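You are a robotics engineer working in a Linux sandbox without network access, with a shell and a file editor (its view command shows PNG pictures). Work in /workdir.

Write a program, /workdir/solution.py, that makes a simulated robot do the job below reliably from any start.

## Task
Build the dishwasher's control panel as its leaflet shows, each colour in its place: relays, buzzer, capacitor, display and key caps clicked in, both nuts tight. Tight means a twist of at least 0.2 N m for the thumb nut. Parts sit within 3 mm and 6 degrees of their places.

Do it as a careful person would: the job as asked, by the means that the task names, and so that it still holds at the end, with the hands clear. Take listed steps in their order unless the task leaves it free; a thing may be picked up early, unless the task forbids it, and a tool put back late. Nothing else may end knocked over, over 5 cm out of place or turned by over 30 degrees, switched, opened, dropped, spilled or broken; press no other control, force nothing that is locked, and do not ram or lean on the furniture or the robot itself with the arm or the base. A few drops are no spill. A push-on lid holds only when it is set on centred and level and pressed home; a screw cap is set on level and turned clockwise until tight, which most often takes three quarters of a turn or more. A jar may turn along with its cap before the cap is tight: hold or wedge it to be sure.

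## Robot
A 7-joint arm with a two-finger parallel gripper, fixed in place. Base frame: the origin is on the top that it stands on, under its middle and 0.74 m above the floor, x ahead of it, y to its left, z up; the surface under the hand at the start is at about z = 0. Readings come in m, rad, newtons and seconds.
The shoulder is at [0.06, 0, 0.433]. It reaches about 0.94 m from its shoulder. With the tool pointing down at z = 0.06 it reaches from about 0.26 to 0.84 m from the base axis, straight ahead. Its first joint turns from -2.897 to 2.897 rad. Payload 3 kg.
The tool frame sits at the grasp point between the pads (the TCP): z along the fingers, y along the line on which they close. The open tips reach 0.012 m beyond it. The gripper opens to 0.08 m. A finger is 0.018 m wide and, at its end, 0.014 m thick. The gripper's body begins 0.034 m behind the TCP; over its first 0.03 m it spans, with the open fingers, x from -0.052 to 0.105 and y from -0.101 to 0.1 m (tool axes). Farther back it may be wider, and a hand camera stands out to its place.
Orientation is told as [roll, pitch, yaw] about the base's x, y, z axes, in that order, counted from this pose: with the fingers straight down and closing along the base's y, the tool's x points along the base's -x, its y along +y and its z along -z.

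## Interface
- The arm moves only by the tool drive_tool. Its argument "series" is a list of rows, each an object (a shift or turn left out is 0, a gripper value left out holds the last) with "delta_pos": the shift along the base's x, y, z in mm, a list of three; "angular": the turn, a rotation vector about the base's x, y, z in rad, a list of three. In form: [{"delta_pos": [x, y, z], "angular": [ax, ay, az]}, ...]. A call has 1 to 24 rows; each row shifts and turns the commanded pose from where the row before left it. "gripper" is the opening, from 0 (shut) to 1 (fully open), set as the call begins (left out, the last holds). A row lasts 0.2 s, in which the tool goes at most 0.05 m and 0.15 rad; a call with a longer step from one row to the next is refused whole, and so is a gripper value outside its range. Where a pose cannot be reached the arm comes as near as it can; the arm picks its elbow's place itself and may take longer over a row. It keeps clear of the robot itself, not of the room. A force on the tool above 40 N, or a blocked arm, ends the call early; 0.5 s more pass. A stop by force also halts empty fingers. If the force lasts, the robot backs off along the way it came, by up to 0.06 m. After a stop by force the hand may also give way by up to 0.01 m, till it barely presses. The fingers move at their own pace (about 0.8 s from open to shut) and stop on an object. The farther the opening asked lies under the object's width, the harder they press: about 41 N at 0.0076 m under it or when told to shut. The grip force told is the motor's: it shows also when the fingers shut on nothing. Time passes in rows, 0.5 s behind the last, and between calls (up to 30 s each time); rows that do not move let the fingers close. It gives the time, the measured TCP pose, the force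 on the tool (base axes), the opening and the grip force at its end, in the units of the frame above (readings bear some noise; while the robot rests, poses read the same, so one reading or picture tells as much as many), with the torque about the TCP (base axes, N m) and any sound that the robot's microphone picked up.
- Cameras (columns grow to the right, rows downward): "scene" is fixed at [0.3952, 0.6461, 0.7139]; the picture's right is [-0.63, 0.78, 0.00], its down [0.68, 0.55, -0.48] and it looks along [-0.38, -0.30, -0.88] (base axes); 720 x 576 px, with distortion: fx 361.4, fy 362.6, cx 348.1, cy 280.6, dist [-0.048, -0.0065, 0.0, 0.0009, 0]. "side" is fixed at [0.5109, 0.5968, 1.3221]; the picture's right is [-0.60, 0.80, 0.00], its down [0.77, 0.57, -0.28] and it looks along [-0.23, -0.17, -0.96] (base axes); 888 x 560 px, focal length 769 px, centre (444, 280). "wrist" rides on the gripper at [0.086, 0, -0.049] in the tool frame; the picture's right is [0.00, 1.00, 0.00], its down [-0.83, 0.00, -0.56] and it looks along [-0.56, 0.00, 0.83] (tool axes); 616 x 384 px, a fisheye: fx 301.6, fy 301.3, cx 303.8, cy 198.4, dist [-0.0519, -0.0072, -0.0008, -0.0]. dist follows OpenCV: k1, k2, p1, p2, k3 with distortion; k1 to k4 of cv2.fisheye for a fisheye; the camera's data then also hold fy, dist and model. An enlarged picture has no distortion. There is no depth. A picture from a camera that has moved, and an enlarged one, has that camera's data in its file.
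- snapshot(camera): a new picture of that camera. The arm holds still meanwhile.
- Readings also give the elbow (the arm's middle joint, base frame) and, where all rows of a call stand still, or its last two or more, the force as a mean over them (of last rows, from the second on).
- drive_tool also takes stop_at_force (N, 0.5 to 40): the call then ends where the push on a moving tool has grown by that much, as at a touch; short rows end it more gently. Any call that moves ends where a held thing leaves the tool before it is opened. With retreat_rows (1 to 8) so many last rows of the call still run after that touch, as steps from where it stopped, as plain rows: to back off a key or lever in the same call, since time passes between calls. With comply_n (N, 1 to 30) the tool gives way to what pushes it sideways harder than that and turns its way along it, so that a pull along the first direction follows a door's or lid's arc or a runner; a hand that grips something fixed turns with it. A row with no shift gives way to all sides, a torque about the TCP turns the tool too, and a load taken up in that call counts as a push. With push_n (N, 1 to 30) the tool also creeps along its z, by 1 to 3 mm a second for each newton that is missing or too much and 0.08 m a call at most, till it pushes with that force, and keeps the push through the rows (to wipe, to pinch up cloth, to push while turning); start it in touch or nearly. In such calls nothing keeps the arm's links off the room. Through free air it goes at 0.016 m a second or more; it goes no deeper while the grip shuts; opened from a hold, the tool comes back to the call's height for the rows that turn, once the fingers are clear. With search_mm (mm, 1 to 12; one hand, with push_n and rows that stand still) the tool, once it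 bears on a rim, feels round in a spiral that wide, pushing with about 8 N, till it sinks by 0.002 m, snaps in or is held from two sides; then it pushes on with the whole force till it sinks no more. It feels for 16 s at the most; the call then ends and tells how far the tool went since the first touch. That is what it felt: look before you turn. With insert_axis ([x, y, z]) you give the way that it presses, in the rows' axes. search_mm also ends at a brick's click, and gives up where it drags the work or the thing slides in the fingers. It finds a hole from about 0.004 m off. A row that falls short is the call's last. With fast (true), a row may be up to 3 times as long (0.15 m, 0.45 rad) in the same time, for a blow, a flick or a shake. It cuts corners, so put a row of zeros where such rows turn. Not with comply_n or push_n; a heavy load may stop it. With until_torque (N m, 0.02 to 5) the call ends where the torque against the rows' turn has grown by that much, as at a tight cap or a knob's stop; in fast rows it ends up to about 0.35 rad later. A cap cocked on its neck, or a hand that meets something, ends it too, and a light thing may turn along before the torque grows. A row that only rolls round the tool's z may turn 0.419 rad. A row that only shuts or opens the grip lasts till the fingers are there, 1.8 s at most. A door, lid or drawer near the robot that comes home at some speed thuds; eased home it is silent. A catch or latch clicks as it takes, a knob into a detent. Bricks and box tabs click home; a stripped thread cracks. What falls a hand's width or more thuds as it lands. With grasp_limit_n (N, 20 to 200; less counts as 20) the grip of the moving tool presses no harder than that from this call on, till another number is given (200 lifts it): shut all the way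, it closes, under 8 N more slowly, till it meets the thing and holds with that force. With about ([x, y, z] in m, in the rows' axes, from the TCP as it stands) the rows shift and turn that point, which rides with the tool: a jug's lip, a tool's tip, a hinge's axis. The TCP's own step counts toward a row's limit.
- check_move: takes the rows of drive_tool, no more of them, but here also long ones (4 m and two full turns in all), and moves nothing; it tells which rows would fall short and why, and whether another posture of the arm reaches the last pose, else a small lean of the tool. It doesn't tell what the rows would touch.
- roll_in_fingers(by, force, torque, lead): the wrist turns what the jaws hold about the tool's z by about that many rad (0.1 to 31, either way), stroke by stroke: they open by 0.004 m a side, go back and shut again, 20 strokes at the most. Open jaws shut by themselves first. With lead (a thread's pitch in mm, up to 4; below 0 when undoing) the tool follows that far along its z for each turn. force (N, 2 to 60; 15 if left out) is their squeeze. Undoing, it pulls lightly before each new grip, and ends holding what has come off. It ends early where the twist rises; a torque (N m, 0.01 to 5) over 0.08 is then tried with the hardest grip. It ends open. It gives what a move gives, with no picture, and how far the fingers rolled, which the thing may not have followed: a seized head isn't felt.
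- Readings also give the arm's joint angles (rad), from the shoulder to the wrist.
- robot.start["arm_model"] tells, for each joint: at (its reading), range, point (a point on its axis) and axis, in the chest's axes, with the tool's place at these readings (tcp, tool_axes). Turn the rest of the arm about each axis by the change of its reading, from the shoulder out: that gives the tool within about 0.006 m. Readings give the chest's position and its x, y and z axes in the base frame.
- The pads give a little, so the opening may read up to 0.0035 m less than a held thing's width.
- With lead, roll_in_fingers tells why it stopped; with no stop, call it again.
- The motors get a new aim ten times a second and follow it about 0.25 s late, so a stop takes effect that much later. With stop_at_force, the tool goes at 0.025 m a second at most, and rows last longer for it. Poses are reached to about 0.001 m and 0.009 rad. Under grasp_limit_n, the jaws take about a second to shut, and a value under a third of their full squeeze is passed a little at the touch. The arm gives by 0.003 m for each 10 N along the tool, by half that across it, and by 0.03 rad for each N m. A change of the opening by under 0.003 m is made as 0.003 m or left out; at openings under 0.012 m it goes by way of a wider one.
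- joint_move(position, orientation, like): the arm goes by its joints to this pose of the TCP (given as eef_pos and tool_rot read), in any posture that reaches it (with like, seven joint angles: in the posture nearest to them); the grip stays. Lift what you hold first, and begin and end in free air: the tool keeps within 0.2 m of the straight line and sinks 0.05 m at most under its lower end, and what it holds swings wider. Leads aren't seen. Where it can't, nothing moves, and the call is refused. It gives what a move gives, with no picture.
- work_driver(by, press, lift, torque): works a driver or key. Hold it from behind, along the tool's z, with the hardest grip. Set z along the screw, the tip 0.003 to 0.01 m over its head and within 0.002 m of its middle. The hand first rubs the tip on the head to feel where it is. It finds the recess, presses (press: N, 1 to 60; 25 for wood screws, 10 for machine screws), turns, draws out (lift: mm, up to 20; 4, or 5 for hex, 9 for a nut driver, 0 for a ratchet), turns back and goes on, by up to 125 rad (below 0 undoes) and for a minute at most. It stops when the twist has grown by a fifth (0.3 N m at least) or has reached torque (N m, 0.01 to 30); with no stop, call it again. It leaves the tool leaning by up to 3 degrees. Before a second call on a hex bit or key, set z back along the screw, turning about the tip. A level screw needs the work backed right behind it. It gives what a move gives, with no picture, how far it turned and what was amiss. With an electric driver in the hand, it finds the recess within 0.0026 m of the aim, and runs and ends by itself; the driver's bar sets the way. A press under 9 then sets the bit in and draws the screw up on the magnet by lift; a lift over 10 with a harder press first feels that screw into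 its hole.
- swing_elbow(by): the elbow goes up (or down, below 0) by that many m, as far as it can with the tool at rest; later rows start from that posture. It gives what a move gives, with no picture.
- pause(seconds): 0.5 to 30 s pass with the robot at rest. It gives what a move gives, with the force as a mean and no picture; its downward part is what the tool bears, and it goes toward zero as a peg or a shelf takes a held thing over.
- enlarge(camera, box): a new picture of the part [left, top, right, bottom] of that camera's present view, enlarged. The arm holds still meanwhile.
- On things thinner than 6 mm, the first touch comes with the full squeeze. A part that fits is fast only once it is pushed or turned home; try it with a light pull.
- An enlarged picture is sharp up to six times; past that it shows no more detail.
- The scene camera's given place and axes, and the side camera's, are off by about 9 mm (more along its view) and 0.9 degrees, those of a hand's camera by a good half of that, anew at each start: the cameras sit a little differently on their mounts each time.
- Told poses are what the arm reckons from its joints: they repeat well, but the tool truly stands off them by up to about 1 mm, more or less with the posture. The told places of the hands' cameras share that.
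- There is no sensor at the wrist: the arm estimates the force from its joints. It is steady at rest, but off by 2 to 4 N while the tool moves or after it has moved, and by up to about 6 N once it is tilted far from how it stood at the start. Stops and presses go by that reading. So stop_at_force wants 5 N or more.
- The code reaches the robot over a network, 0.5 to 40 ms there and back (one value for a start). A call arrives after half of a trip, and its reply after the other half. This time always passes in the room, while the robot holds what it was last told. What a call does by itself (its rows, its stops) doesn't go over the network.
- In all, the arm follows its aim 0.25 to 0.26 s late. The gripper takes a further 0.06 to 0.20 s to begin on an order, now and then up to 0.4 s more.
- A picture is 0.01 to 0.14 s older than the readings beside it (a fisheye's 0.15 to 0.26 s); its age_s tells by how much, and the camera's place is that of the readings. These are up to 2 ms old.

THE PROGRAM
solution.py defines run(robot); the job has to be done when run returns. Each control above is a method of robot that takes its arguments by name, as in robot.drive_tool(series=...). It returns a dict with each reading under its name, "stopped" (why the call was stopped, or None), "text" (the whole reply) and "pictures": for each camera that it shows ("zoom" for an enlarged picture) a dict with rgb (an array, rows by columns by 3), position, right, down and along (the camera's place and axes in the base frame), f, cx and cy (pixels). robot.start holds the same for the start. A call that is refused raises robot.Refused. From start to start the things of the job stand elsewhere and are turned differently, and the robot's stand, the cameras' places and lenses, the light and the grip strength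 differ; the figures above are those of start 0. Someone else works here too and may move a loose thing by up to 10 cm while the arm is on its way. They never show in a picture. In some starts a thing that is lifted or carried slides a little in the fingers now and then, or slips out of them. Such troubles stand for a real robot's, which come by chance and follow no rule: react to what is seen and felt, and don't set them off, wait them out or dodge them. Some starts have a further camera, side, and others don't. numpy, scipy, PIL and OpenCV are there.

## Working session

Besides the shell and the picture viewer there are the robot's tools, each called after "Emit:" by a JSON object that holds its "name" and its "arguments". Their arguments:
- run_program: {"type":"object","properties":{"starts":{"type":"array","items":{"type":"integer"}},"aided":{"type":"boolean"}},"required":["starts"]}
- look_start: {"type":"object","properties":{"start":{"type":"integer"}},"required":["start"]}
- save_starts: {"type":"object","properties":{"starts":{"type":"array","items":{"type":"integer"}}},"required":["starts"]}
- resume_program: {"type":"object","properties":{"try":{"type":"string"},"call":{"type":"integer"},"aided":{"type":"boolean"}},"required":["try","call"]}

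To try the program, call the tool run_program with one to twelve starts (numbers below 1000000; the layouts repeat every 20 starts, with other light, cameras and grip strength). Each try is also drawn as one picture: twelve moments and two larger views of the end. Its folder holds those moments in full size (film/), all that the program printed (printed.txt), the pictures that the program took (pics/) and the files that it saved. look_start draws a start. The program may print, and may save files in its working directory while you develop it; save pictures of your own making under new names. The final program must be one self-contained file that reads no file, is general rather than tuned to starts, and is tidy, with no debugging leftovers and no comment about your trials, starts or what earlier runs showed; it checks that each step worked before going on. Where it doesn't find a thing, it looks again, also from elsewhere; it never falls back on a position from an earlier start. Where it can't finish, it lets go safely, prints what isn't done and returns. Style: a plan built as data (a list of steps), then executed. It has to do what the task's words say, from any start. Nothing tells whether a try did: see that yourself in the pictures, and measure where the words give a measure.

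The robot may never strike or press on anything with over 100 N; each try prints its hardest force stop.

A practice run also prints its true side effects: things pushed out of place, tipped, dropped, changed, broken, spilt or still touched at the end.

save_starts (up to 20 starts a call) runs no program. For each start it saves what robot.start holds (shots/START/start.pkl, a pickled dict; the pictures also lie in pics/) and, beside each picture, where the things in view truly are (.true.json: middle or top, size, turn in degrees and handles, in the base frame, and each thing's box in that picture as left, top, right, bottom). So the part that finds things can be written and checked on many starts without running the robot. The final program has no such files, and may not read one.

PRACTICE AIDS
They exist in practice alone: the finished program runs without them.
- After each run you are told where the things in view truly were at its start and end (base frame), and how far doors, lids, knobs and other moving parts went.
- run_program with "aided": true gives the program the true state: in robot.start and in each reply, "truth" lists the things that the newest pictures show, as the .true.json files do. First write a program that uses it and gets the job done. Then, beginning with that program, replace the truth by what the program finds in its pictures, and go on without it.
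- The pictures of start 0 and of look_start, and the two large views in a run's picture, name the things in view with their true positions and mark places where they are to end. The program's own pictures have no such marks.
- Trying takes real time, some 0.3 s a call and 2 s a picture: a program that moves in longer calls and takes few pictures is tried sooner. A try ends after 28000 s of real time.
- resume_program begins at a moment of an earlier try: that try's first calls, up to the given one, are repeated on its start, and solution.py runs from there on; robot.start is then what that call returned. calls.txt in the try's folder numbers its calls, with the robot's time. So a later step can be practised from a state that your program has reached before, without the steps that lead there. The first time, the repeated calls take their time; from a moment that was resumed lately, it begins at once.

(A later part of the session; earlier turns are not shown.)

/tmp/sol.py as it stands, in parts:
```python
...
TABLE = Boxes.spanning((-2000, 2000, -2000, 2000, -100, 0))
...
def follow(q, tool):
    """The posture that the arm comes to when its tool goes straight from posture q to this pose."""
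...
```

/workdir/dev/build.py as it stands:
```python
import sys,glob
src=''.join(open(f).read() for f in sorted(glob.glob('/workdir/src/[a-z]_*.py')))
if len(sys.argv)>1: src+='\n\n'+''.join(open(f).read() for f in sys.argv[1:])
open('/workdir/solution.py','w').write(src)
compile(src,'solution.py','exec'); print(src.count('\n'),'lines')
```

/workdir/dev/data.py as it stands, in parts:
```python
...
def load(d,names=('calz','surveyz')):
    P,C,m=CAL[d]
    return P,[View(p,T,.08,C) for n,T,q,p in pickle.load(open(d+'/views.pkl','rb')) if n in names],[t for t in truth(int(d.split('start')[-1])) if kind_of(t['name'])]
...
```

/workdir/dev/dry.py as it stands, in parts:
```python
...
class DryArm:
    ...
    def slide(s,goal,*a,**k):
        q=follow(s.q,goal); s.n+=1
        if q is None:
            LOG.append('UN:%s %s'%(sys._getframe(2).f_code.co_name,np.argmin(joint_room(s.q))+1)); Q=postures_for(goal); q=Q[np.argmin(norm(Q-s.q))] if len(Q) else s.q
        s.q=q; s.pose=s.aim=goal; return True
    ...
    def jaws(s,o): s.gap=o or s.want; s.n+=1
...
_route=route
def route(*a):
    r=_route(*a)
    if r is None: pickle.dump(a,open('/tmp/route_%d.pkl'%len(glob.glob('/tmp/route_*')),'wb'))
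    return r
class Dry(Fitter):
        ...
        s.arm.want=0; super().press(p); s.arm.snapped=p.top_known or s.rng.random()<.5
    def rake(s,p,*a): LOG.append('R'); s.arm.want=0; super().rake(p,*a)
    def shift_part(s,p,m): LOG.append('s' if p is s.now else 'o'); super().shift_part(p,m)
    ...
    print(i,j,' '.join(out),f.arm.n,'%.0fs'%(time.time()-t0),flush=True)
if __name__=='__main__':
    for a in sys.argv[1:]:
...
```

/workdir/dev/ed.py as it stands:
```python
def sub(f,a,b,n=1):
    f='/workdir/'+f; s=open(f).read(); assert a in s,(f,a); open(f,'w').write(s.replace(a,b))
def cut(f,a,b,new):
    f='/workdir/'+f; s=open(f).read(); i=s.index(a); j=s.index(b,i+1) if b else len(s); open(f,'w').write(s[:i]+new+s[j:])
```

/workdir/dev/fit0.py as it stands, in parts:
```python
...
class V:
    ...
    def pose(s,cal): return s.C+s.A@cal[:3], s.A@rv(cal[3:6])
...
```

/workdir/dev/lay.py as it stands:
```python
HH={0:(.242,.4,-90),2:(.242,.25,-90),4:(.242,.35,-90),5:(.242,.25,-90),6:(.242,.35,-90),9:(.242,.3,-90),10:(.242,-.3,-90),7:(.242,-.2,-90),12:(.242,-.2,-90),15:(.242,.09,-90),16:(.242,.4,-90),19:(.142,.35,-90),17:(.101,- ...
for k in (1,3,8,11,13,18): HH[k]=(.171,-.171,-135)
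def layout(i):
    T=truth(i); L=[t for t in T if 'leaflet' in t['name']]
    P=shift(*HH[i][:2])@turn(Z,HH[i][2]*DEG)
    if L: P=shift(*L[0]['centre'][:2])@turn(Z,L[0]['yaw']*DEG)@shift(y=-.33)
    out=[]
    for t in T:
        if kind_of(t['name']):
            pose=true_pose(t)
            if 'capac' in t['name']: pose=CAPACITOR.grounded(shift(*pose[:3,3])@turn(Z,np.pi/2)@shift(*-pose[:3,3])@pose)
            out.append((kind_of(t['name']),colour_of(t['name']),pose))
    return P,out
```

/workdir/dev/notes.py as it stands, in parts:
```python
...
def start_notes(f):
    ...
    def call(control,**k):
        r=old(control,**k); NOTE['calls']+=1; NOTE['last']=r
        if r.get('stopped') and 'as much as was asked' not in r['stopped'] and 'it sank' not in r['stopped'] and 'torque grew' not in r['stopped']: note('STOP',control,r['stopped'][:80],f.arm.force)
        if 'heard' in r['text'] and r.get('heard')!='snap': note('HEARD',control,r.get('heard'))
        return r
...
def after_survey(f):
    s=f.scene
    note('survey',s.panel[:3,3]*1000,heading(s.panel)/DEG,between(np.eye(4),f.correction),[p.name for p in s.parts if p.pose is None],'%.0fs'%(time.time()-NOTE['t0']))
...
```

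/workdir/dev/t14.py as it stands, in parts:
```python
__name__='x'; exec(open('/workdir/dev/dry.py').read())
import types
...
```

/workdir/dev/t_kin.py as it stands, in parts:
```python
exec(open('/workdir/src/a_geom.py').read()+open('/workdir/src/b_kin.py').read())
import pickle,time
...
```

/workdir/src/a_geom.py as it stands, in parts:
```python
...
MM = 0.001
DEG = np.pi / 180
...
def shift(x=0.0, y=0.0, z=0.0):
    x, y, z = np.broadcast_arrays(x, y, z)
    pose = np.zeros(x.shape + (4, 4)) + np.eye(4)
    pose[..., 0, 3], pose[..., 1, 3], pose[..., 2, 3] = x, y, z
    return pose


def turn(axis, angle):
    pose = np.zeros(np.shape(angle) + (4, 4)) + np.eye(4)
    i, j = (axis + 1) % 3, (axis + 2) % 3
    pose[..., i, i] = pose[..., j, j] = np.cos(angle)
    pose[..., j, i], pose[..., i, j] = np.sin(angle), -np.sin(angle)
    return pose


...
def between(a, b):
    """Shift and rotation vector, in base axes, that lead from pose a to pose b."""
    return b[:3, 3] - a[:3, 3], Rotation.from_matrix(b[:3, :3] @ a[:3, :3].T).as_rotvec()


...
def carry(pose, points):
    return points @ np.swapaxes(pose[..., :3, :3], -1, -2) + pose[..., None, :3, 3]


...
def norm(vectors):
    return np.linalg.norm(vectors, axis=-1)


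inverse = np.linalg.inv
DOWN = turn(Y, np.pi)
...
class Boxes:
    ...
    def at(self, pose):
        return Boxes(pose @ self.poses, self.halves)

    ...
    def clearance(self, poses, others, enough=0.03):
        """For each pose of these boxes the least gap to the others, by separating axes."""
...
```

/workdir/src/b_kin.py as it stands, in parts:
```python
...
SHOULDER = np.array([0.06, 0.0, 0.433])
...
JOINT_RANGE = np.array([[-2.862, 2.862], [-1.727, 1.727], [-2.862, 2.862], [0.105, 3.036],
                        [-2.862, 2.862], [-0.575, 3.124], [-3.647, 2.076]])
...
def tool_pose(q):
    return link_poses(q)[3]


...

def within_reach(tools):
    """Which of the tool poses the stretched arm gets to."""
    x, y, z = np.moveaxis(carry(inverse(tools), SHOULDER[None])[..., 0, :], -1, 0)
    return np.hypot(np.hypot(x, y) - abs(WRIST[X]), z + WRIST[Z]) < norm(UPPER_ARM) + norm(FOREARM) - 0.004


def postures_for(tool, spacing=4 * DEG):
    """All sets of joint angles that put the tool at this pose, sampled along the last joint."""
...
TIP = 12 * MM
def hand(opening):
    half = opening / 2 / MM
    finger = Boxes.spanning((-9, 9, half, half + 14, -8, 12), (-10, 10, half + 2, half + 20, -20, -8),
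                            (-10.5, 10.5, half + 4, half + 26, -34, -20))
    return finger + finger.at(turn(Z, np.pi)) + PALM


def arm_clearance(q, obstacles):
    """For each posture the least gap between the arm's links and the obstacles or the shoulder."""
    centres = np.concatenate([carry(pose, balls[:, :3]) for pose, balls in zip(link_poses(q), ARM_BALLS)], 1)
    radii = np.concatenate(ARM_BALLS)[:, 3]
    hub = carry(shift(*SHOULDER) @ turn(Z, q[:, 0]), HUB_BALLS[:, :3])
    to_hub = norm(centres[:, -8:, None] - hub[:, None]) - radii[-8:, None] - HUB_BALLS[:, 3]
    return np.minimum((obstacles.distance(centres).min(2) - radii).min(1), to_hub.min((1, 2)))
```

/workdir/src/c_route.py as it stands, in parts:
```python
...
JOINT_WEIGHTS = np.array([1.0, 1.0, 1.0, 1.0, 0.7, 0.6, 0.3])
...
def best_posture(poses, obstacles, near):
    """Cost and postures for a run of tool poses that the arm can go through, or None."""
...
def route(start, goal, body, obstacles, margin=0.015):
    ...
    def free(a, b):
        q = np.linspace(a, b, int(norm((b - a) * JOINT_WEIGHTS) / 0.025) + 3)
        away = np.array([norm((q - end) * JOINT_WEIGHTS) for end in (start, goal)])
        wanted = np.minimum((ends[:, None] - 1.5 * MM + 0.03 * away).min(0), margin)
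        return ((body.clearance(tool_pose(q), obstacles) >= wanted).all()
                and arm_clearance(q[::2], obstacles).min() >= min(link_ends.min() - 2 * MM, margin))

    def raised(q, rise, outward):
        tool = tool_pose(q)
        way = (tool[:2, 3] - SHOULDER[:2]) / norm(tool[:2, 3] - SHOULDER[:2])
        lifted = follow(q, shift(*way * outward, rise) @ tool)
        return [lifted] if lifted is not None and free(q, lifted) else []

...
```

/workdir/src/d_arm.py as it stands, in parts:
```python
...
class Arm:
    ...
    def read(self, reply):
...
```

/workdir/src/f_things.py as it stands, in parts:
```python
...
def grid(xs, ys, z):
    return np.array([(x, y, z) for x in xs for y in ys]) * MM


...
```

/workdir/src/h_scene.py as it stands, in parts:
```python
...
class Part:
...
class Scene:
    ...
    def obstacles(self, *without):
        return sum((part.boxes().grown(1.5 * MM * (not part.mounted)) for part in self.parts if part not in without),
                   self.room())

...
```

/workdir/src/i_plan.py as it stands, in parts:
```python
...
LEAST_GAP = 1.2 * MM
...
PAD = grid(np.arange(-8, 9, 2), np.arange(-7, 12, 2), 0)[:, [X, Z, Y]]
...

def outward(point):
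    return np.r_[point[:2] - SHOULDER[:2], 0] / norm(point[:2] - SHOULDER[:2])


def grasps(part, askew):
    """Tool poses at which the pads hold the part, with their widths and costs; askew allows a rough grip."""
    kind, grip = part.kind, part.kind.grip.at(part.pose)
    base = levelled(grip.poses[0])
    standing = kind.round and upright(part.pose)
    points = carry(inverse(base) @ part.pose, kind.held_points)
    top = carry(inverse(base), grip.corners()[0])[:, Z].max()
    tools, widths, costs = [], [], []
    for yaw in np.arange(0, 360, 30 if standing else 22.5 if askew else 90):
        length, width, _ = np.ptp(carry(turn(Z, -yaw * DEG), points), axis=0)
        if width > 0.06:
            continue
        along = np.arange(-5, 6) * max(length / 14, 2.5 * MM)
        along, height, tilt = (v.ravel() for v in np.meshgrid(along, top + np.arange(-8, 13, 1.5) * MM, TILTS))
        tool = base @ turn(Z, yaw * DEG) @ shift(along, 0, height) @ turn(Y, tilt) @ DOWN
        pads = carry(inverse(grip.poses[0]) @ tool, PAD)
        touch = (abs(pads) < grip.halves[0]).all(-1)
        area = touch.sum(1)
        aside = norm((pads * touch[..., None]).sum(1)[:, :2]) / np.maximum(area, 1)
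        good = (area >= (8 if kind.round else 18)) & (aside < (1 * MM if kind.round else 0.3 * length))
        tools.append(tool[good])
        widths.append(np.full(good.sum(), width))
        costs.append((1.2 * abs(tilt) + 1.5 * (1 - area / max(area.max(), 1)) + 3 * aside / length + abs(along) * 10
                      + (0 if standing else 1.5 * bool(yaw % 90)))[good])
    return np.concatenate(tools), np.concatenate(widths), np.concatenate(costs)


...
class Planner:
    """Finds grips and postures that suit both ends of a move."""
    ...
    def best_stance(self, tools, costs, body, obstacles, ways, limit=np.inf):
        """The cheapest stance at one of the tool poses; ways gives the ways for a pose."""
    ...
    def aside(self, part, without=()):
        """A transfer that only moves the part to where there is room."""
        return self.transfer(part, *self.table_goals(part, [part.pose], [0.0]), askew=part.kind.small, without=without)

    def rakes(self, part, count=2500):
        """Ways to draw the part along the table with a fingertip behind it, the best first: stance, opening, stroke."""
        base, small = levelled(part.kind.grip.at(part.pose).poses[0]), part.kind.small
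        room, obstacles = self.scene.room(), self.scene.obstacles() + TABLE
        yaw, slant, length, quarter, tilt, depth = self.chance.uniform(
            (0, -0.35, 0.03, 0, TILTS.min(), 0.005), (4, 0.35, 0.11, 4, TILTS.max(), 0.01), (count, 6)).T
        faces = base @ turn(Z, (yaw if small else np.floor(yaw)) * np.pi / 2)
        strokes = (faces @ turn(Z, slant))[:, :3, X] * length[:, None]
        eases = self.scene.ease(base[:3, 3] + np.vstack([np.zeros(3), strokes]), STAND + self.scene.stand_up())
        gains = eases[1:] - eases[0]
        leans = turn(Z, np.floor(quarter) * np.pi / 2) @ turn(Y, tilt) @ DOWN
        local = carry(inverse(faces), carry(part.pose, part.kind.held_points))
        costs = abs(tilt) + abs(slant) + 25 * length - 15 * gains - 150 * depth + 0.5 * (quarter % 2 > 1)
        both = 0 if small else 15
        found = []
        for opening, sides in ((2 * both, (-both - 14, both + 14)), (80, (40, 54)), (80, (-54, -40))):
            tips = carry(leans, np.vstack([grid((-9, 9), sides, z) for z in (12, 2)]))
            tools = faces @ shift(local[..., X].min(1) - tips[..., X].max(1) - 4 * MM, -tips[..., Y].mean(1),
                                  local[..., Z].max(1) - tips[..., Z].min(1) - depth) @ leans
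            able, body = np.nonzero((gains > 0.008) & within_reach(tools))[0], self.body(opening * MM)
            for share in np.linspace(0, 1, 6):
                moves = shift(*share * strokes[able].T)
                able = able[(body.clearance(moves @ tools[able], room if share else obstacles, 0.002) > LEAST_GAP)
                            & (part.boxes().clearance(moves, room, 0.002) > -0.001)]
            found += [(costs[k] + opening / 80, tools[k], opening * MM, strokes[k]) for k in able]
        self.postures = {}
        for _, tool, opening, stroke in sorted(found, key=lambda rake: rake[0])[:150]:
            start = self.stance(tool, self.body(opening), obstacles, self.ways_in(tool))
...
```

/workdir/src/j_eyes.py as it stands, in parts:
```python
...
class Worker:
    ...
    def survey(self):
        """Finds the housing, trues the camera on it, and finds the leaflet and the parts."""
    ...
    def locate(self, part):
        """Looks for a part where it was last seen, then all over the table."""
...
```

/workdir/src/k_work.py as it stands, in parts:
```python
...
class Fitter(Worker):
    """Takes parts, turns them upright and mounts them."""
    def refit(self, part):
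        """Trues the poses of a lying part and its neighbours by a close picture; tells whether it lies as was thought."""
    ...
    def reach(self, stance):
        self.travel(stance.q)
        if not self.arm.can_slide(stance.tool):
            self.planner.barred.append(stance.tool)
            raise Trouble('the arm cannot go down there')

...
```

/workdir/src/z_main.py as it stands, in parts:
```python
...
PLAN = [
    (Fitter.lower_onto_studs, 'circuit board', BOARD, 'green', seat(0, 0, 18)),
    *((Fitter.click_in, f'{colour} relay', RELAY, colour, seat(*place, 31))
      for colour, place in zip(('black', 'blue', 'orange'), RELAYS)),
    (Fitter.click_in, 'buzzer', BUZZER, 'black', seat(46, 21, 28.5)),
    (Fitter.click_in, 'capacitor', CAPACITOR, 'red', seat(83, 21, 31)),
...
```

```bash
cd /workdir && cat > /tmp/a.py <<'E'
src=open('/workdir/dev/dry.py').read().replace("if __name__=='__main__':","if 0:"); exec(src)
for f in sorted(glob.glob('/tmp/route_*')):
    a,b,body,obs=pickle.load(open(f,'rb')); obs=obs+TABLE; Q=np.array([a,b]); T=tool_pose(Q)
    print(f[-5],len(body.poses),T[:,:3,3].round(3).tolist(),body.clearance(T,obs).round(4).tolist(),arm_clearance(Q,obs).round(3).tolist(),a.round(1),b.round(1))
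    for q,t in zip(Q,T):
        out=[]
        for rise,o in ((0.04, 0), (0.04, 0.05), (0.1, 0), (0.1, 0.08), (0, -0.06), (0.1, -0.08), (0.18, 0.03)):
            l=follow(q,shift(*outward(t[:3,3])[:2]*o,rise)@t)
            out.append(None if l is None else ((body.clearance(tool_pose(np.linspace(q,l,6)),obs)*1000).round().astype(int).tolist()))
        print('   ',out)
E
python3 /tmp/a.py
```

```text
0 14 [[0.171, -0.14, 0.103], [0.427, -0.031, 0.06]] [0.0139, 0.03] [0.092, 0.11] [-0.8  0.5 -0.3  2.7 -2.6 -0.2 -0.8] [ 0.1  0.6  0.   2.6 -2.3  0.9  0.1]
    [[14, 14, 14, 17, 17, 17], [14, 13, 17, 25, 30, 30], None, None, [14, 2, -9, -12, -19, -23], None, None]
    [[30, 30, 30, 30, 30, 30], [30, 30, 30, 30, 30, 30], [30, 30, 30, 30, 30, 30], [30, 30, 30, 30, 30, 30], [30, 30, 30, 20, 15, 8], [30, 30, 30, 30, 30, 30], [30, 30, 30, 30, 30, 30]]
1 14 [[0.171, -0.14, 0.103], [0.439, -0.043, 0.07]] [0.0139, 0.03] [0.092, 0.125] [-0.8  0.5 -0.3  2.7 -2.6 -0.2 -0.8] [-0.3  0.5  0.2  2.6  0.1  0.2 -2.6]
    [[14, 14, 14, 17, 17, 17], [14, 13, 17, 25, 30, 30], None, None, [14, 2, -9, -12, -19, -23], None, None]
    [[30, 30, 30, 30, 30, 30], [30, 30, 30, 30, 30, 30], [30, 30, 30, 30, 30, 30], [30, 30, 30, 30, 30, 30], [30, 30, 30, 30, 30, 30], [30, 30, 30, 30, 30, 30], [30, 30, 30, 30, 30, 30]]
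2 14 [[0.171, -0.14, 0.103], [0.439, -0.043, 0.07]] [0.0139, 0.03] [0.092, 0.126] [-0.8  0.5 -0.3  2.7 -2.6 -0.2 -0.8] [-0.3  0.5  0.1  2.6 -0.2  0.2 -2.9]
    [[14, 14, 14, 17, 17, 17], [14, 13, 17, 25, 30, 30], None, None, [14, 2, -9, -12, -19, -23], None, None]
    [[30, 30, 30, 30, 30, 30], [30, 30, 30, 30, 30, 30], [30, 30, 30, 30, 30, 30], [30, 30, 30, 30, 30, 30], [30, 30, 30, 30, 30, 30], [30, 30, 30, 30, 30, 30], [30, 30, 30, 30, 30, 30]]
3 14 [[0.171, -0.14, 0.103], [0.439, -0.043, 0.07]] [0.0139, 0.03] [0.092, 0.126] [-0.8  0.5 -0.3  2.7 -2.6 -0.2 -0.8] [-0.2  0.5  0.1  2.6 -0.4  0.2 -3.2]
    [[14, 14, 14, 17, 17, 17], [14, 13, 17, 25, 30, 30], None, None, [14, 2, -9, -12, -19, -23], None, None]
    [[30, 30, 30, 30, 30, 30], [30, 30, 30, 30, 30, 30], [30, 30, 30, 30, 30, 30], [30, 30, 30, 30, 30, 30], [30, 30, 30, 30, 30, 30], [30, 30, 30, 30, 30, 30], [30, 30, 30, 30, 30, 30]]
4 14 [[0.171, -0.14, 0.103], [0.439, -0.043, 0.07]] [0.0139, 0.03] [0.092, 0.126] [-0.8  0.5 -0.3  2.7 -2.6 -0.2 -0.8] [-0.2  0.5  0.   2.6 -0.8  0.2 -3.4]
    [[14, 14, 14, 17, 17, 17], [14, 13, 17, 25, 30, 30], None, None, [14, 2, -9, -12, -19, -23], None, None]
    [[30, 30, 30, 30, 30, 30], [30, 30, 30, 30, 30, 30], [30, 30, 30, 30, 30, 30], [30, 30, 30, 30, 30, 30], [30, 30, 30, 30, 30, 30], [30, 30, 30, 30, 30, 30], None]
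5 15 [[0.172, -0.219, 0.077], [0.256, 0.085, 0.116]] [0.011, 0.01] [0.108, 0.099] [-1.3  0.5 -0.   2.6 -2.6 -0.  -0.2] [ 0.2  0.3 -0.1  2.8 -2.4 -0.   1. ]
    [[11, 3, -5, -13, -21, -25], [11, 4, -3, -11, -10, -1], [11, -8, -28, -7, 14, 19], [11, -4, -14, 1, 16, 30], [11, 11, 2, -10, -21, -30], None, None]
    [[10, 14, 20, 22, 22, 30], [10, 13, 19, 27, 30, 30], [10, 19, 30, 30, 30, 30], [10, 18, 30, 30, 30, 30], [10, 9, 9, -2, -13, -24], None, None]
6 15 [[0.172, -0.219, 0.077], [0.134, 0.377, 0.077]] [0.011, 0.03] [0.108, 0.125] [-1.3  0.5 -0.   2.6 -2.6 -0.  -0.2] [ 1.1  0.5  0.1  2.6 -1.   0.1  1.1]
    [[11, 3, -5, -13, -21, -25], [11, 4, -3, -11, -10, -1], [11, -8, -28, -7, 14, 19], [11, -4, -14, 1, 16, 30], [11, 11, 2, -10, -21, -30], None, None]
    [[30, 30, 30, 30, 30, 30], [30, 30, 30, 30, 30, 30], [30, 30, 30, 30, 30, 30], [30, 30, 30, 30, 30, 30], [30, 18, 15, 15, 13, 11], None, [30, 30, 30, 30, 30, 30]]
7 15 [[0.371, -0.066, 0.077], [0.158, 0.354, 0.116]] [0.03, 0.006] [0.053, 0.126] [ 0.   0.5  0.1  2.6  1.6 -0.   1.5] [ 1.3  0.3  0.   2.8 -0.1  0.  -3.4]
    [[30, 30, 30, 30, 30, 30], None, None, None, [30, 30, 30, 30, 30, 26], None, None]
    [[6, 6, 7, 7, 6, 14], [6, 16, 24, 30, 30, 30], [6, 9, 14, 30, 30, 30], [6, 24, 30, 30, 30, 30], [6, -5, -17, -27, -27, -27], None, [6, 20, 30, 30, 30, 30]]
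```

```bash
cd /workdir && PYTHONPATH=dev python3 - <<'E'
from ed import *
cut('src/c_route.py','    def raised(q, rise',None,'''    def stray(q, wild):
        """A posture near q: with the tool higher and farther out, or, if wild, anywhere."""
        if wild:
            return np.clip(q + chance.normal(size=7) * 0.2 / JOINT_WEIGHTS, *(JOINT_RANGE + [0.05, -0.05]).T)
        tool = tool_pose(q)
        way = chance.uniform(-0.03, 0.09) * outward(tool[:3, 3]) + chance.uniform(-0.02, (0.02, 0.02, 0.12))
        return follow(q, shift(*way) @ tool)

    def shortened(path):
        if len(path) == 1:
            return []
        leap = next((k for k in range(len(path) - 1, 1, -1) if free(path[0], path[k])), 1)
        return [path[leap]] + shortened(path[leap:])

    if free(start, goal):
        return [goal]
    chance, trees = np.random.default_rng(0), ([[start]], [[goal]])
    for attempt in range(1500):
        own, other = trees[attempt % 2], trees[1 - attempt % 2]
        path = own[chance.integers(len(own))]
        q = stray(path[-1], attempt > 60 and attempt % 3 > 0)
        if q is not None and tool_pose(q)[Z, Z] < -0.3 and free(path[-1], q):
            own.append(path + [q])
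            for rest in sorted(other, key=lambda rest: norm((rest[-1] - q) * JOINT_WEIGHTS))[:1] + other[-1:]:
                if free(q, rest[-1]):
                    return shortened((own[-1] + rest[::-1])[::-1 if attempt % 2 else 1])
    return None
''')
cut('src/i_plan.py','def outward(point):','def grasps(','')
sub('src/b_kin.py','def within_reach(','''def outward(point):
    return np.r_[point[:2] - SHOULDER[:2], 0] / norm(point[:2] - SHOULDER[:2])


def within_reach(''')
E
python3 dev/build.py; cat > /tmp/a.py <<'E'
src=open('/workdir/dev/dry.py').read().replace("if __name__=='__main__':","if 0:"); exec(src)
for f in sorted(glob.glob('/tmp/route_*')):
    a,b,body,obs=pickle.load(open(f,'rb')); t0=time.time(); r=_route(a,b,body,obs); print(f[-5],'%.1f'%(time.time()-t0),r and [(tool_pose(q)[:3,3].round(2).tolist(),round(tool_pose(q)[2,2],2)) for q in r])
sc,q,k=pickle.load(open('/tmp/fail_16_None.pkl','rb')); part=sc.parts[k]; obstacles=sc.obstacles()+TABLE
rng=np.random.default_rng(0); N=60000
for opening,sides in ((0,(-14,14)),(80,(40,54)),(80,(-54,-40))):
    yaw,ty,tilt,roll,depth=rng.uniform((0,0,-.5,-.4,.005),(6.29,6.29,1.1,.4,.01),(N,5)).T
    faces=shift(*part.pose[:3,3])@turn(Z,yaw); leans=turn(Z,ty)@turn(Y,tilt)@turn(X,roll)@DOWN
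    local = carry(inverse(faces), carry(part.pose, part.kind.held_points[::4]))
    tips = carry(leans, np.vstack([grid((-9, 9), sides, z) for z in (12, 2)]))
    tools = faces @ shift(local[..., X].min(1) - tips[..., X].max(1) - 4 * MM, -tips[..., Y].mean(1), local[..., Z].max(1) - tips[..., Z].min(1) - depth) @ leans
    a=np.nonzero(within_reach(tools))[0]; g=hand(opening*MM).clearance(tools[a],obstacles,.003); b=a[g>LEAST_GAP]
    print(opening,sides,len(a),len(b))
    b=b[np.cos(yaw[b]-np.radians(200))>0.2]
    for j in b[:10]: print('  dir',round(yaw[j]/DEG),'rel',round(ty[j]/DEG),'tilt',round(tilt[j]/DEG),'roll',round(roll[j]/DEG),round(depth[j]*1000),len(postures_for(tools[j])),best_posture([shift(z=.018)@tools[j],tools[j]],obstacles,q) is not None)
E
python3 /tmp/a.py
```

```text
1867 lines
0 0.1 [([0.2, -0.13, 0.18], np.float64(-0.98)), ([0.43, -0.03, 0.06], np.float64(-0.67))]
1 0.0 [([0.2, -0.13, 0.18], np.float64(-0.98)), ([0.44, -0.04, 0.07], np.float64(-0.98))]
2 0.0 [([0.2, -0.13, 0.18], np.float64(-0.98)), ([0.44, -0.04, 0.07], np.float64(-0.98))]
3 0.1 [([0.2, -0.13, 0.18], np.float64(-0.98)), ([0.44, -0.04, 0.07], np.float64(-0.98))]
4 0.0 [([0.2, -0.13, 0.18], np.float64(-0.98)), ([0.44, -0.04, 0.07], np.float64(-0.98))]
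5 0.8 [([0.14, -0.3, 0.1], np.float64(-0.96)), ([0.38, -0.01, 0.24], np.float64(-0.97)), ([0.33, 0.1, 0.23], np.float64(-1.0)), ([0.26, 0.09, 0.12], np.float64(-1.0))]
6 0.7 [([0.19, 0.4, 0.56], np.float64(-0.36)), ([0.13, 0.38, 0.08], np.float64(-1.0))]
7 1.3 [([0.31, 0.1, 0.2], np.float64(-0.96)), ([0.22, 0.33, 0.23], np.float64(-0.98)), ([0.19, 0.42, 0.2], np.float64(-1.0)), ([0.16, 0.35, 0.12], np.float64(-1.0))]
0 (-14, 14) 9083 350
80 (40, 54) 11483 95
80 (-54, -40) 11370 33
```

```bash
cd /workdir && PYTHONPATH=dev python3 - <<'E'
from ed import *
sub('src/c_route.py','''        if q is not None and tool_pose(q)[Z, Z] < -0.3 and free(path[-1], q):''','''        if q is not None and (tool_pose(q)[Z, 2:] < most).all() and free(path[-1], q):''')
sub('src/c_route.py','''    chance, trees = np.random''','''    most = tool_pose(np.array([start, goal]))[:, Z, 2:].max(0) + 0.2
    chance, trees = np.random''')
E
python3 dev/build.py; cat > /tmp/a.py <<'E'
src=open('/workdir/dev/dry.py').read().replace("if __name__=='__main__':","if 0:"); exec(src)
for f in sorted(glob.glob('/tmp/route_*'))[5:]:
    a,b,body,obs=pickle.load(open(f,'rb')); t0=time.time(); r=_route(a,b,body,obs); print(f[-5],'%.1f'%(time.time()-t0),r and [(tool_pose(q)[:3,3].round(2).tolist(),round(float(tool_pose(q)[2,2]),2)) for q in r])
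sc,q,k=pickle.load(open('/tmp/fail_16_None.pkl','rb')); part=sc.parts[k]; obstacles=sc.obstacles(part)+TABLE
rng=np.random.default_rng(0); N=100000
yaw,tilt,along,h=rng.uniform((0,-.5,-.02,.008),(6.29,1.2,.02,.03),(N,4)).T
tools=shift(*part.pose[:2,3])@turn(Z,yaw)@shift(along,0,h)@turn(Y,tilt)@DOWN
grip=part.kind.grip.at(part.pose); pads=carry(inverse(grip.poses[0])@tools,PAD); area=(abs(pads)<grip.halves[0]).all(-1).sum(1)
a=np.nonzero(within_reach(tools)&(area>=5))[0]; g=hand(.022).clearance(tools[a],obstacles,.003); print(len(a))
x,y,z=np.moveaxis(carry(inverse(tools), SHOULDER[None])[..., 0, :], -1, 0); slack=.7194-np.hypot(np.hypot(x, y) - .088, z + .207)
for j in np.argsort(-g)[:14]:
    k=a[j]; print(round(g[j]*1000,1),'yaw',round(yaw[k]/DEG),'tilt',round(tilt[k]/DEG),'along',round(along[k]*1000),'h',round(h[k]*1000),'area',area[k],'slack',round(slack[k]*1000),best_posture([shift(z=.018)@tools[k],tools[k]],obstacles,q) is not None)
E
python3 /tmp/a.py
```

```text
1868 lines
5 1.1 [([0.14, -0.3, 0.1], -0.96), ([0.41, 0.08, 0.25], -0.91), ([0.25, 0.1, 0.13], -1.0), ([0.26, 0.09, 0.12], -1.0)]
6 1.0 [([0.29, -0.33, 0.12], -0.96), ([0.23, -0.18, 0.18], -0.97), ([0.14, 0.34, 0.18], -1.0), ([0.13, 0.38, 0.08], -1.0)]
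7 0.8 [([0.31, 0.1, 0.2], -0.96), ([0.2, 0.34, 0.27], -0.96), ([0.16, 0.35, 0.12], -1.0)]
2548
-5.9 yaw 184 tilt 53 along 18 h 11 area 5 slack 4 True
-6.9 yaw 185 tilt 48 along 12 h 17 area 6 slack 4 True
-7.0 yaw 185 tilt 51 along 12 h 16 area 8 slack 5 True
-7.6 yaw 185 tilt 61 along 13 h 18 area 6 slack 5 True
-7.8 yaw 186 tilt 49 along 16 h 13 area 6 slack 7 True
-8.0 yaw 185 tilt 46 along 15 h 13 area 8 slack 5 True
-8.9 yaw 185 tilt 44 along 19 h 8 area 5 slack 5 True
-9.0 yaw 186 tilt 56 along 16 h 11 area 7 slack 6 True
-9.5 yaw 185 tilt 47 along 9 h 19 area 7 slack 5 True
-9.8 yaw 187 tilt 55 along 19 h 8 area 5 slack 9 True
-11.3 yaw 188 tilt 51 along 11 h 18 area 7 slack 10 True
-13.0 yaw 188 tilt 45 along 15 h 14 area 6 slack 9 True
-13.2 yaw 188 tilt 64 along 12 h 19 area 5 slack 9 True
-13.4 yaw 190 tilt 55 along 13 h 16 area 6 slack 13 True
```

```bash
cd /workdir && PYTHONPATH=dev python3 - <<'E'
from ed import *
sub('src/i_plan.py','np.nonzero((gains > 0.008) & within_reach(tools))[0]','np.nonzero(within_reach(tools))[0]')
sub('src/i_plan.py','(0, -0.35, 0.03, 0,','(0, -0.35, 0.02, 0,')
sub('src/i_plan.py','25 * length - 15 * gains','15 * length - 40 * gains')
sub('src/i_plan.py','count=2500','count=4000')
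E
rm -f /tmp/route_*; python3 dev/build.py; export OMP_NUM_THREADS=1 OPENBLAS_NUM_THREADS=1; sed -i "s/LOG.append('R');/LOG.append('R%d,%d'%tuple(a[2][:2]*1000));/" dev/dry.py; (timeout 500 python3 dev/dry.py 0 4 5 9 2 > /tmp/d1.txt 2>&1 &  timeout 500 python3 dev/dry.py 16 10 12 > /tmp/d2.txt 2>&1; wait); cat /tmp/d1.txt /tmp/d2.txt | sed 's/\[UN:[a-z_ 0-9]*\]/u/g'; ls /tmp/route_*
```

```text
1868 lines
0 None fascia:[R82,0] yellowC:ssss greenC:ssss 717 27s
4 None fascia:oo[R88,-5] right nut:uu purpleC:su greenC:su 779 32s
5 None circuit board:u capacitor:[R0,62]ss fascia:o[R105,-9] redC:su 736 35s
9 None fascia:oo[R104,-13] 702 24s
2 None redC:sussu 762 21s
16 None capacitor:[R20,-2][! could not be brought to its seat][! could not be brought to its seat][! could not be brought to its seat][! could not be brought to its sea(251s) FAIL [556. 677.   7.] 118 253s
10 None left nut:u redC:sssu 541 15s
12 None purpleC:ssssu 555 18sls: cannot access '/tmp/route_*': No such file or directory
```

```bash
cd /workdir && cat > /tmp/a.py <<'E'
src=open('/workdir/dev/dry.py').read().replace("if __name__=='__main__':","if 0:"); exec(src)
import types
sc,q,k=pickle.load(open('/tmp/fail_16_None.pkl','rb')); part=sc.parts[k]; part.pose[:2,3]=.535,.679
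pl=Planner(sc,types.SimpleNamespace(q=q))
for d,n in ((0,40000),(.001,40000),(.002,40000)):
    pl.daring=d; t0=time.time(); R=list(pl.rakes(part,n)); print(d,len(R),time.time()-t0)
    old=part.pose; o=[]
    for st,op,stroke in R[:14]:
        part.pose=shift(*.8*stroke)@old; w=pl.aside(part); part.pose=old
        o.append((op,(stroke[:2]*1000).round().tolist(),w is not None))
    print(o,time.time()-t0)
E
python3 /tmp/a.py
```

```text
0 2 2.4279394149780273
[(0.08, [21.0, -2.0], False), (0.08, [22.0, 9.0], False)] 4.1967995166778564
0.001 1 1.4587016105651855
[(0.08, [22.0, -1.0], False)] 1.9735183715820312
0.002 1 1.421262502670288
[(0.08, [25.0, 4.0], False)] 1.9341402053833008
```

```bash
cd /workdir && cat > dev/x22.py <<'E'
def where(f,p):
    r=f.arm.call('snapshot',camera='wrist')
    return [(t['name'],t['centre'],t['yaw'],t.get('tilt')) for t in r['truth'] if norm(np.array(t['centre'][:2])-p.pose[:2,3])<.09 and p.name.split()[-1] in t['name']]
def run(robot):
    parts = [Part(*step[1:]) for step in PLAN]
    f = Fitter(robot, parts); start_notes(f); f.survey(); after_survey(f); pl=f.planner
    print('leaflet',None if f.scene.leaflet is None else f.scene.leaflet[:3,3])
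    for name,tilts in (('capacitor',(-28,60)),('orange relay',(0,1)),('red key cap',(40,45)),('buzzer',(20,30))):
        part=[p for p in parts if p.name==name][0]
        if part.pose is None: f.locate(part)
        rng=np.random.default_rng(0); N=20000
        yaw,tilt,side,along=rng.uniform((0,tilts[0]*DEG,-.009,-.005),(6.29,tilts[1]*DEG,.009,.005),(N,4)).T
        top=carry(part.pose,part.kind.points)[:,Z].max()
        tools=shift(*part.pose[:2,3],top+.003)@turn(Z,yaw)@shift(along,side)@turn(Y,tilt)@DOWN@shift(9*MM*np.sign(tilt),0,-TIP)
        obs=f.scene.obstacles(part)+TABLE; k=np.nonzero(within_reach(shift(z=-.006)@tools))[0]
        g=hand(0).clearance(shift(z=-.004)@tools[k],obs,.005); print(name,part.pose[:3,3]*1000,len(k),g.max(),(g>.002).sum())
        pl.postures={}
        st=pl.best_stance(tools[k],(abs(side)*50+abs(along)*100)[k]+np.where(g>.001,0,np.inf),hand(0),obs,pl.ways_in)
        if st is None: continue
        try:
            f.arm.jaws(0); f.reach(st); old=part.pose; print(f.refit(part)); print('before',where(f,part),'tilt',np.degrees(np.arctan2(st.tool[Z,X],-st.tool[Z,Z])))
            tool=shift(*(part.pose-old)[:3,3])@st.tool
            f.slide(tool,.003,stop_at_force=8); f.slide(shift(z=-.01)@tool,.001,stop_at_force=8); print(f.arm.stopped[:30],between(tool,f.arm.pose),f.arm.force)
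            way=np.array([-1.,0,0]) if name=='capacitor' else -outward(part.pose[:3,3])
            f.slide(shift(*way*.025)@shift(z=-.001)@f.arm.pose,.002,stop_at_force=20); print(f.arm.stopped[:30],between(tool,f.arm.pose),f.arm.force)
            f.slide(shift(z=.03)@f.arm.pose,.004); print('after',where(f,part))
        except Trouble as e: print('T',e)
E
python3 dev/build.py dev/notes.py dev/x22.py
```

```text
1935 lines
```

Emit:
{"name": "run_program", "arguments": {"starts": [16], "aided": true}}

```text
start 16: the program ran to its end; ended at 100 s after 62 calls; force stops 0; side effects: none; picture: runs/025_start16/film.png
truly, at the start (base frame, m): circuit board middle [0.129, 0.768, 0.012], turned 89.0 degrees; panel fascia middle [0.204, 0.028, 0.021], turned -90.0 degrees; black relay middle [0.375, 0.431, 0.011], turned 128.0 degrees; blue relay middle [0.35, 0.486, 0.011], turned -44.0 degrees; orange relay middle [0.394, 0.617, 0.011], turned 19.0 degrees; display module middle [0.125, 0.402, 0.012], turned -26.0 degrees; round buzzer middle [0.411, 0.678, 0.008], turned 95.0 degrees; brown capacitor middle [0.535, 0.679, 0.007], turned -6.0 degrees; red key cap middle [0.396, 0.334, 0.008], turned 0.0 degrees; white key cap middle [0.398, 0.182, 0.008], turned 6.0 degrees; yellow key cap middle [0.205, 0.197, 0.008], turned -35.0 degrees; purple key cap middle [0.425, 0.381, 0.008], turned 23.0 degrees; green key cap middle [0.347, 0.323, 0.008], turned 153.0 degrees; thumb nut middle [0.506, 0.056, 0.008], turned -89.0 degrees; thumb nut middle [0.403, 0.236, 0.008], turned 113.0 degrees
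truly, at the end (base frame, m): circuit board middle [0.129, 0.768, 0.012], turned 89.0 degrees; panel fascia middle [0.204, 0.028, 0.021], turned -90.0 degrees; black relay middle [0.375, 0.431, 0.011], turned 128.0 degrees; blue relay middle [0.35, 0.486, 0.011], turned -44.0 degrees; orange relay middle [0.382, 0.595, 0.011], turned 19.0 degrees; display module middle [0.125, 0.402, 0.012], turned -26.0 degrees; round buzzer middle [0.4, 0.659, 0.008], turned 95.0 degrees; brown capacitor middle [0.535, 0.679, 0.007], turned -6.0 degrees; red key cap middle [0.385, 0.321, 0.008], turned 0.0 degrees; white key cap middle [0.398, 0.182, 0.008], turned 6.0 degrees; yellow key cap middle [0.205, 0.197, 0.008], turned -35.0 degrees; purple key cap middle [0.425, 0.381, 0.008], turned 23.0 degrees; green key cap middle [0.347, 0.323, 0.008], turned 153.0 degrees; thumb nut middle [0.506, 0.056, 0.008], turned -89.0 degrees; thumb nut middle [0.403, 0.236, 0.008], turned 113.0 degrees; panel leaflet middle [0.561, 0.41, 0.133], turned -90.0 degrees
leaflet [ 0.5  0.4 -0. ]
capacitor [535.7 680.3   7.1] 2027 -0.007267738153678923 0
orange relay [394.6 617.7  10.5] 20000 0.005 19943
True
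before [('orange relay', [0.394, 0.617, 0.011], 19.0, 0)] tilt 0.05094424856934363
stopped in row 9: the force on (array([ 0.,  0., -0.]), array([ 0.,  0., -0.])) [-0.4  0.4  1.2]
 (array([-0., -0., -0.]), array([ 0.,  0., -0.])) [1.7 2.1 3.4]
after [('orange relay', [0.382, 0.595, 0.011], 19.0, 0)]
red key cap [396.6 334.2   8. ] 20000 0.005 7879
True
before [('red key cap', [0.396, 0.334, 0.008], 0.0, 90), ('purple key cap', [0.425, 0.381, 0.008], 23.0, 90), ('green key cap', [0.347, 0.323, 0.008], 153.0, 90)] tilt 40.50640016841731
stopped in row 7: the force on (array([-0., -0., -0.]), array([ 0., -0., -0.])) [-0.7  0.6  0.2]
 (array([-0., -0., -0.]), array([ 0., -0.,  0.])) [2.  1.8 1.1]
after [('red key cap', [0.385, 0.321, 0.008], 0.0, 90), ('purple key cap', [0.425, 0.381, 0.008], 23.0, 90), ('green key cap', [0.347, 0.323, 0.008], 153.0, 90)]
buzzer [411.4 679.8   7.9] 10111 0.005 9168
True
before [('round buzzer', [0.411, 0.678, 0.008], 95.0, 0)] tilt 28.4728009753581
stopped in row 10: the force o (array([ 0.,  0., -0.]), array([0., 0., 0.])) [ 0.1 -0.4  2. ]
 (array([-0., -0., -0.]), array([0., 0., 0.])) [0.7 2.4 5.7]
after [('round buzzer', [0.4, 0.659, 0.008], 95.0, 0)]
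```

```bash
cd /workdir && cat > /tmp/a.py <<'E'
src=open('/workdir/dev/dry.py').read().replace("if __name__=='__main__':","if 0:"); exec(src)
for i in (16,5):
  sc,q,k=pickle.load(open(f'/tmp/fail_{i}_None.pkl','rb')); part=sc.parts[k]
  if i==16: part.pose[:2,3]=.535,.679; sc.leaflet=shift(-.011,.01)@sc.leaflet
  obstacles=sc.obstacles(part)+TABLE
  rng=np.random.default_rng(0); N=150000
  yaw,tilt,roll,along=rng.uniform((0,-.5,-.6,-.006),(6.29,1.3,.6,.006),(N,4)).T
  leans=turn(Z,yaw)@turn(Y,tilt)@turn(X,roll)@DOWN
  for op,sides in ((0,(-14,14)),(80,(40,54)),(80,(-54,-40))):
    tips=carry(leans,grid((-9,9),sides,12)); low=tips[np.arange(N),tips[...,Z].argmin(1)]
    tools=shift(*(part.pose[:3,3]+[0,0,.007]+along[:,None]*part.pose[:3,Z]-low).T)@leans
    a=np.nonzero(within_reach(tools))[0][:20000]; g=hand(op*MM)[2:].clearance(tools[a],obstacles,.012); g=np.minimum(g,hand(op*MM).clearance(tools[a],obstacles,.012)); print(i,op,len(a),(g>.0012).sum(),(g>.004).sum())
    x,y,z=np.moveaxis(carry(inverse(tools), SHOULDER[None])[..., 0, :], -1, 0); slack=.7194-np.hypot(np.hypot(x, y) - .088, z + .207)
    for j in np.argsort(-g)[:4]:
        k=a[j]; print('  ',round(g[j]*1000,1),'yaw',round(yaw[k]/DEG),'tilt',round(tilt[k]/DEG),'roll',round(roll[k]/DEG),'along',round(along[k]*1000),'slack',round(slack[k]*1000),best_posture([shift(z=.018)@tools[k],tools[k]],obstacles,q) is not None)
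E
python3 /tmp/a.py
```

```text
16 0 20000 0 0
   0.3 yaw 276 tilt 8 roll 32 along -6 slack 5 True
   -0.1 yaw 212 tilt 54 roll 28 along -6 slack 5 True
   -0.4 yaw 282 tilt 7 roll 30 along -5 slack 6 True
   -0.7 yaw 216 tilt 53 roll 31 along -6 slack 6 True
16 80 20000 0 0
   0.6 yaw 268 tilt 15 roll -5 along -4 slack 6 True
   0.5 yaw 272 tilt 14 roll -4 along -5 slack 7 True
   0.2 yaw 279 tilt 9 roll 7 along -6 slack 5 True
   -0.4 yaw 267 tilt 14 roll 3 along -5 slack 5 True
16 80 20000 0 0
   -2.2 yaw 85 tilt -13 roll -8 along -6 slack 7 True
   -2.7 yaw 86 tilt -15 roll 5 along -4 slack 5 True
   -4.5 yaw 85 tilt -14 roll -7 along -4 slack 7 True
   -4.6 yaw 84 tilt -12 roll -12 along -3 slack 4 True
5 0 20000 215 50
   8.1 yaw 10 tilt 29 roll 10 along -5 slack 439 True
   7.8 yaw 11 tilt 29 roll -2 along -3 slack 436 True
   7.3 yaw 3 tilt 29 roll -1 along -3 slack 442 True
   6.7 yaw 16 tilt 30 roll -6 along 0 slack 427 True
5 80 20000 282 167
   12.0 yaw 14 tilt 35 roll -25 along -1 slack 395 True
   12.0 yaw 359 tilt 29 roll -13 along -5 slack 447 True
   12.0 yaw 354 tilt 29 roll -15 along -1 slack 451 True
   11.8 yaw 15 tilt 29 roll -27 along -5 slack 403 True
5 80 20000 312 137
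   12.0 yaw 10 tilt 29 roll 10 along -5 slack 422 True
   11.0 yaw 359 tilt 30 roll 9 along -5 slack 425 True
   10.9 yaw 10 tilt 31 roll 12 along 2 slack 426 True
   10.6 yaw 10 tilt 25 roll 15 along -4 slack 443 True
```

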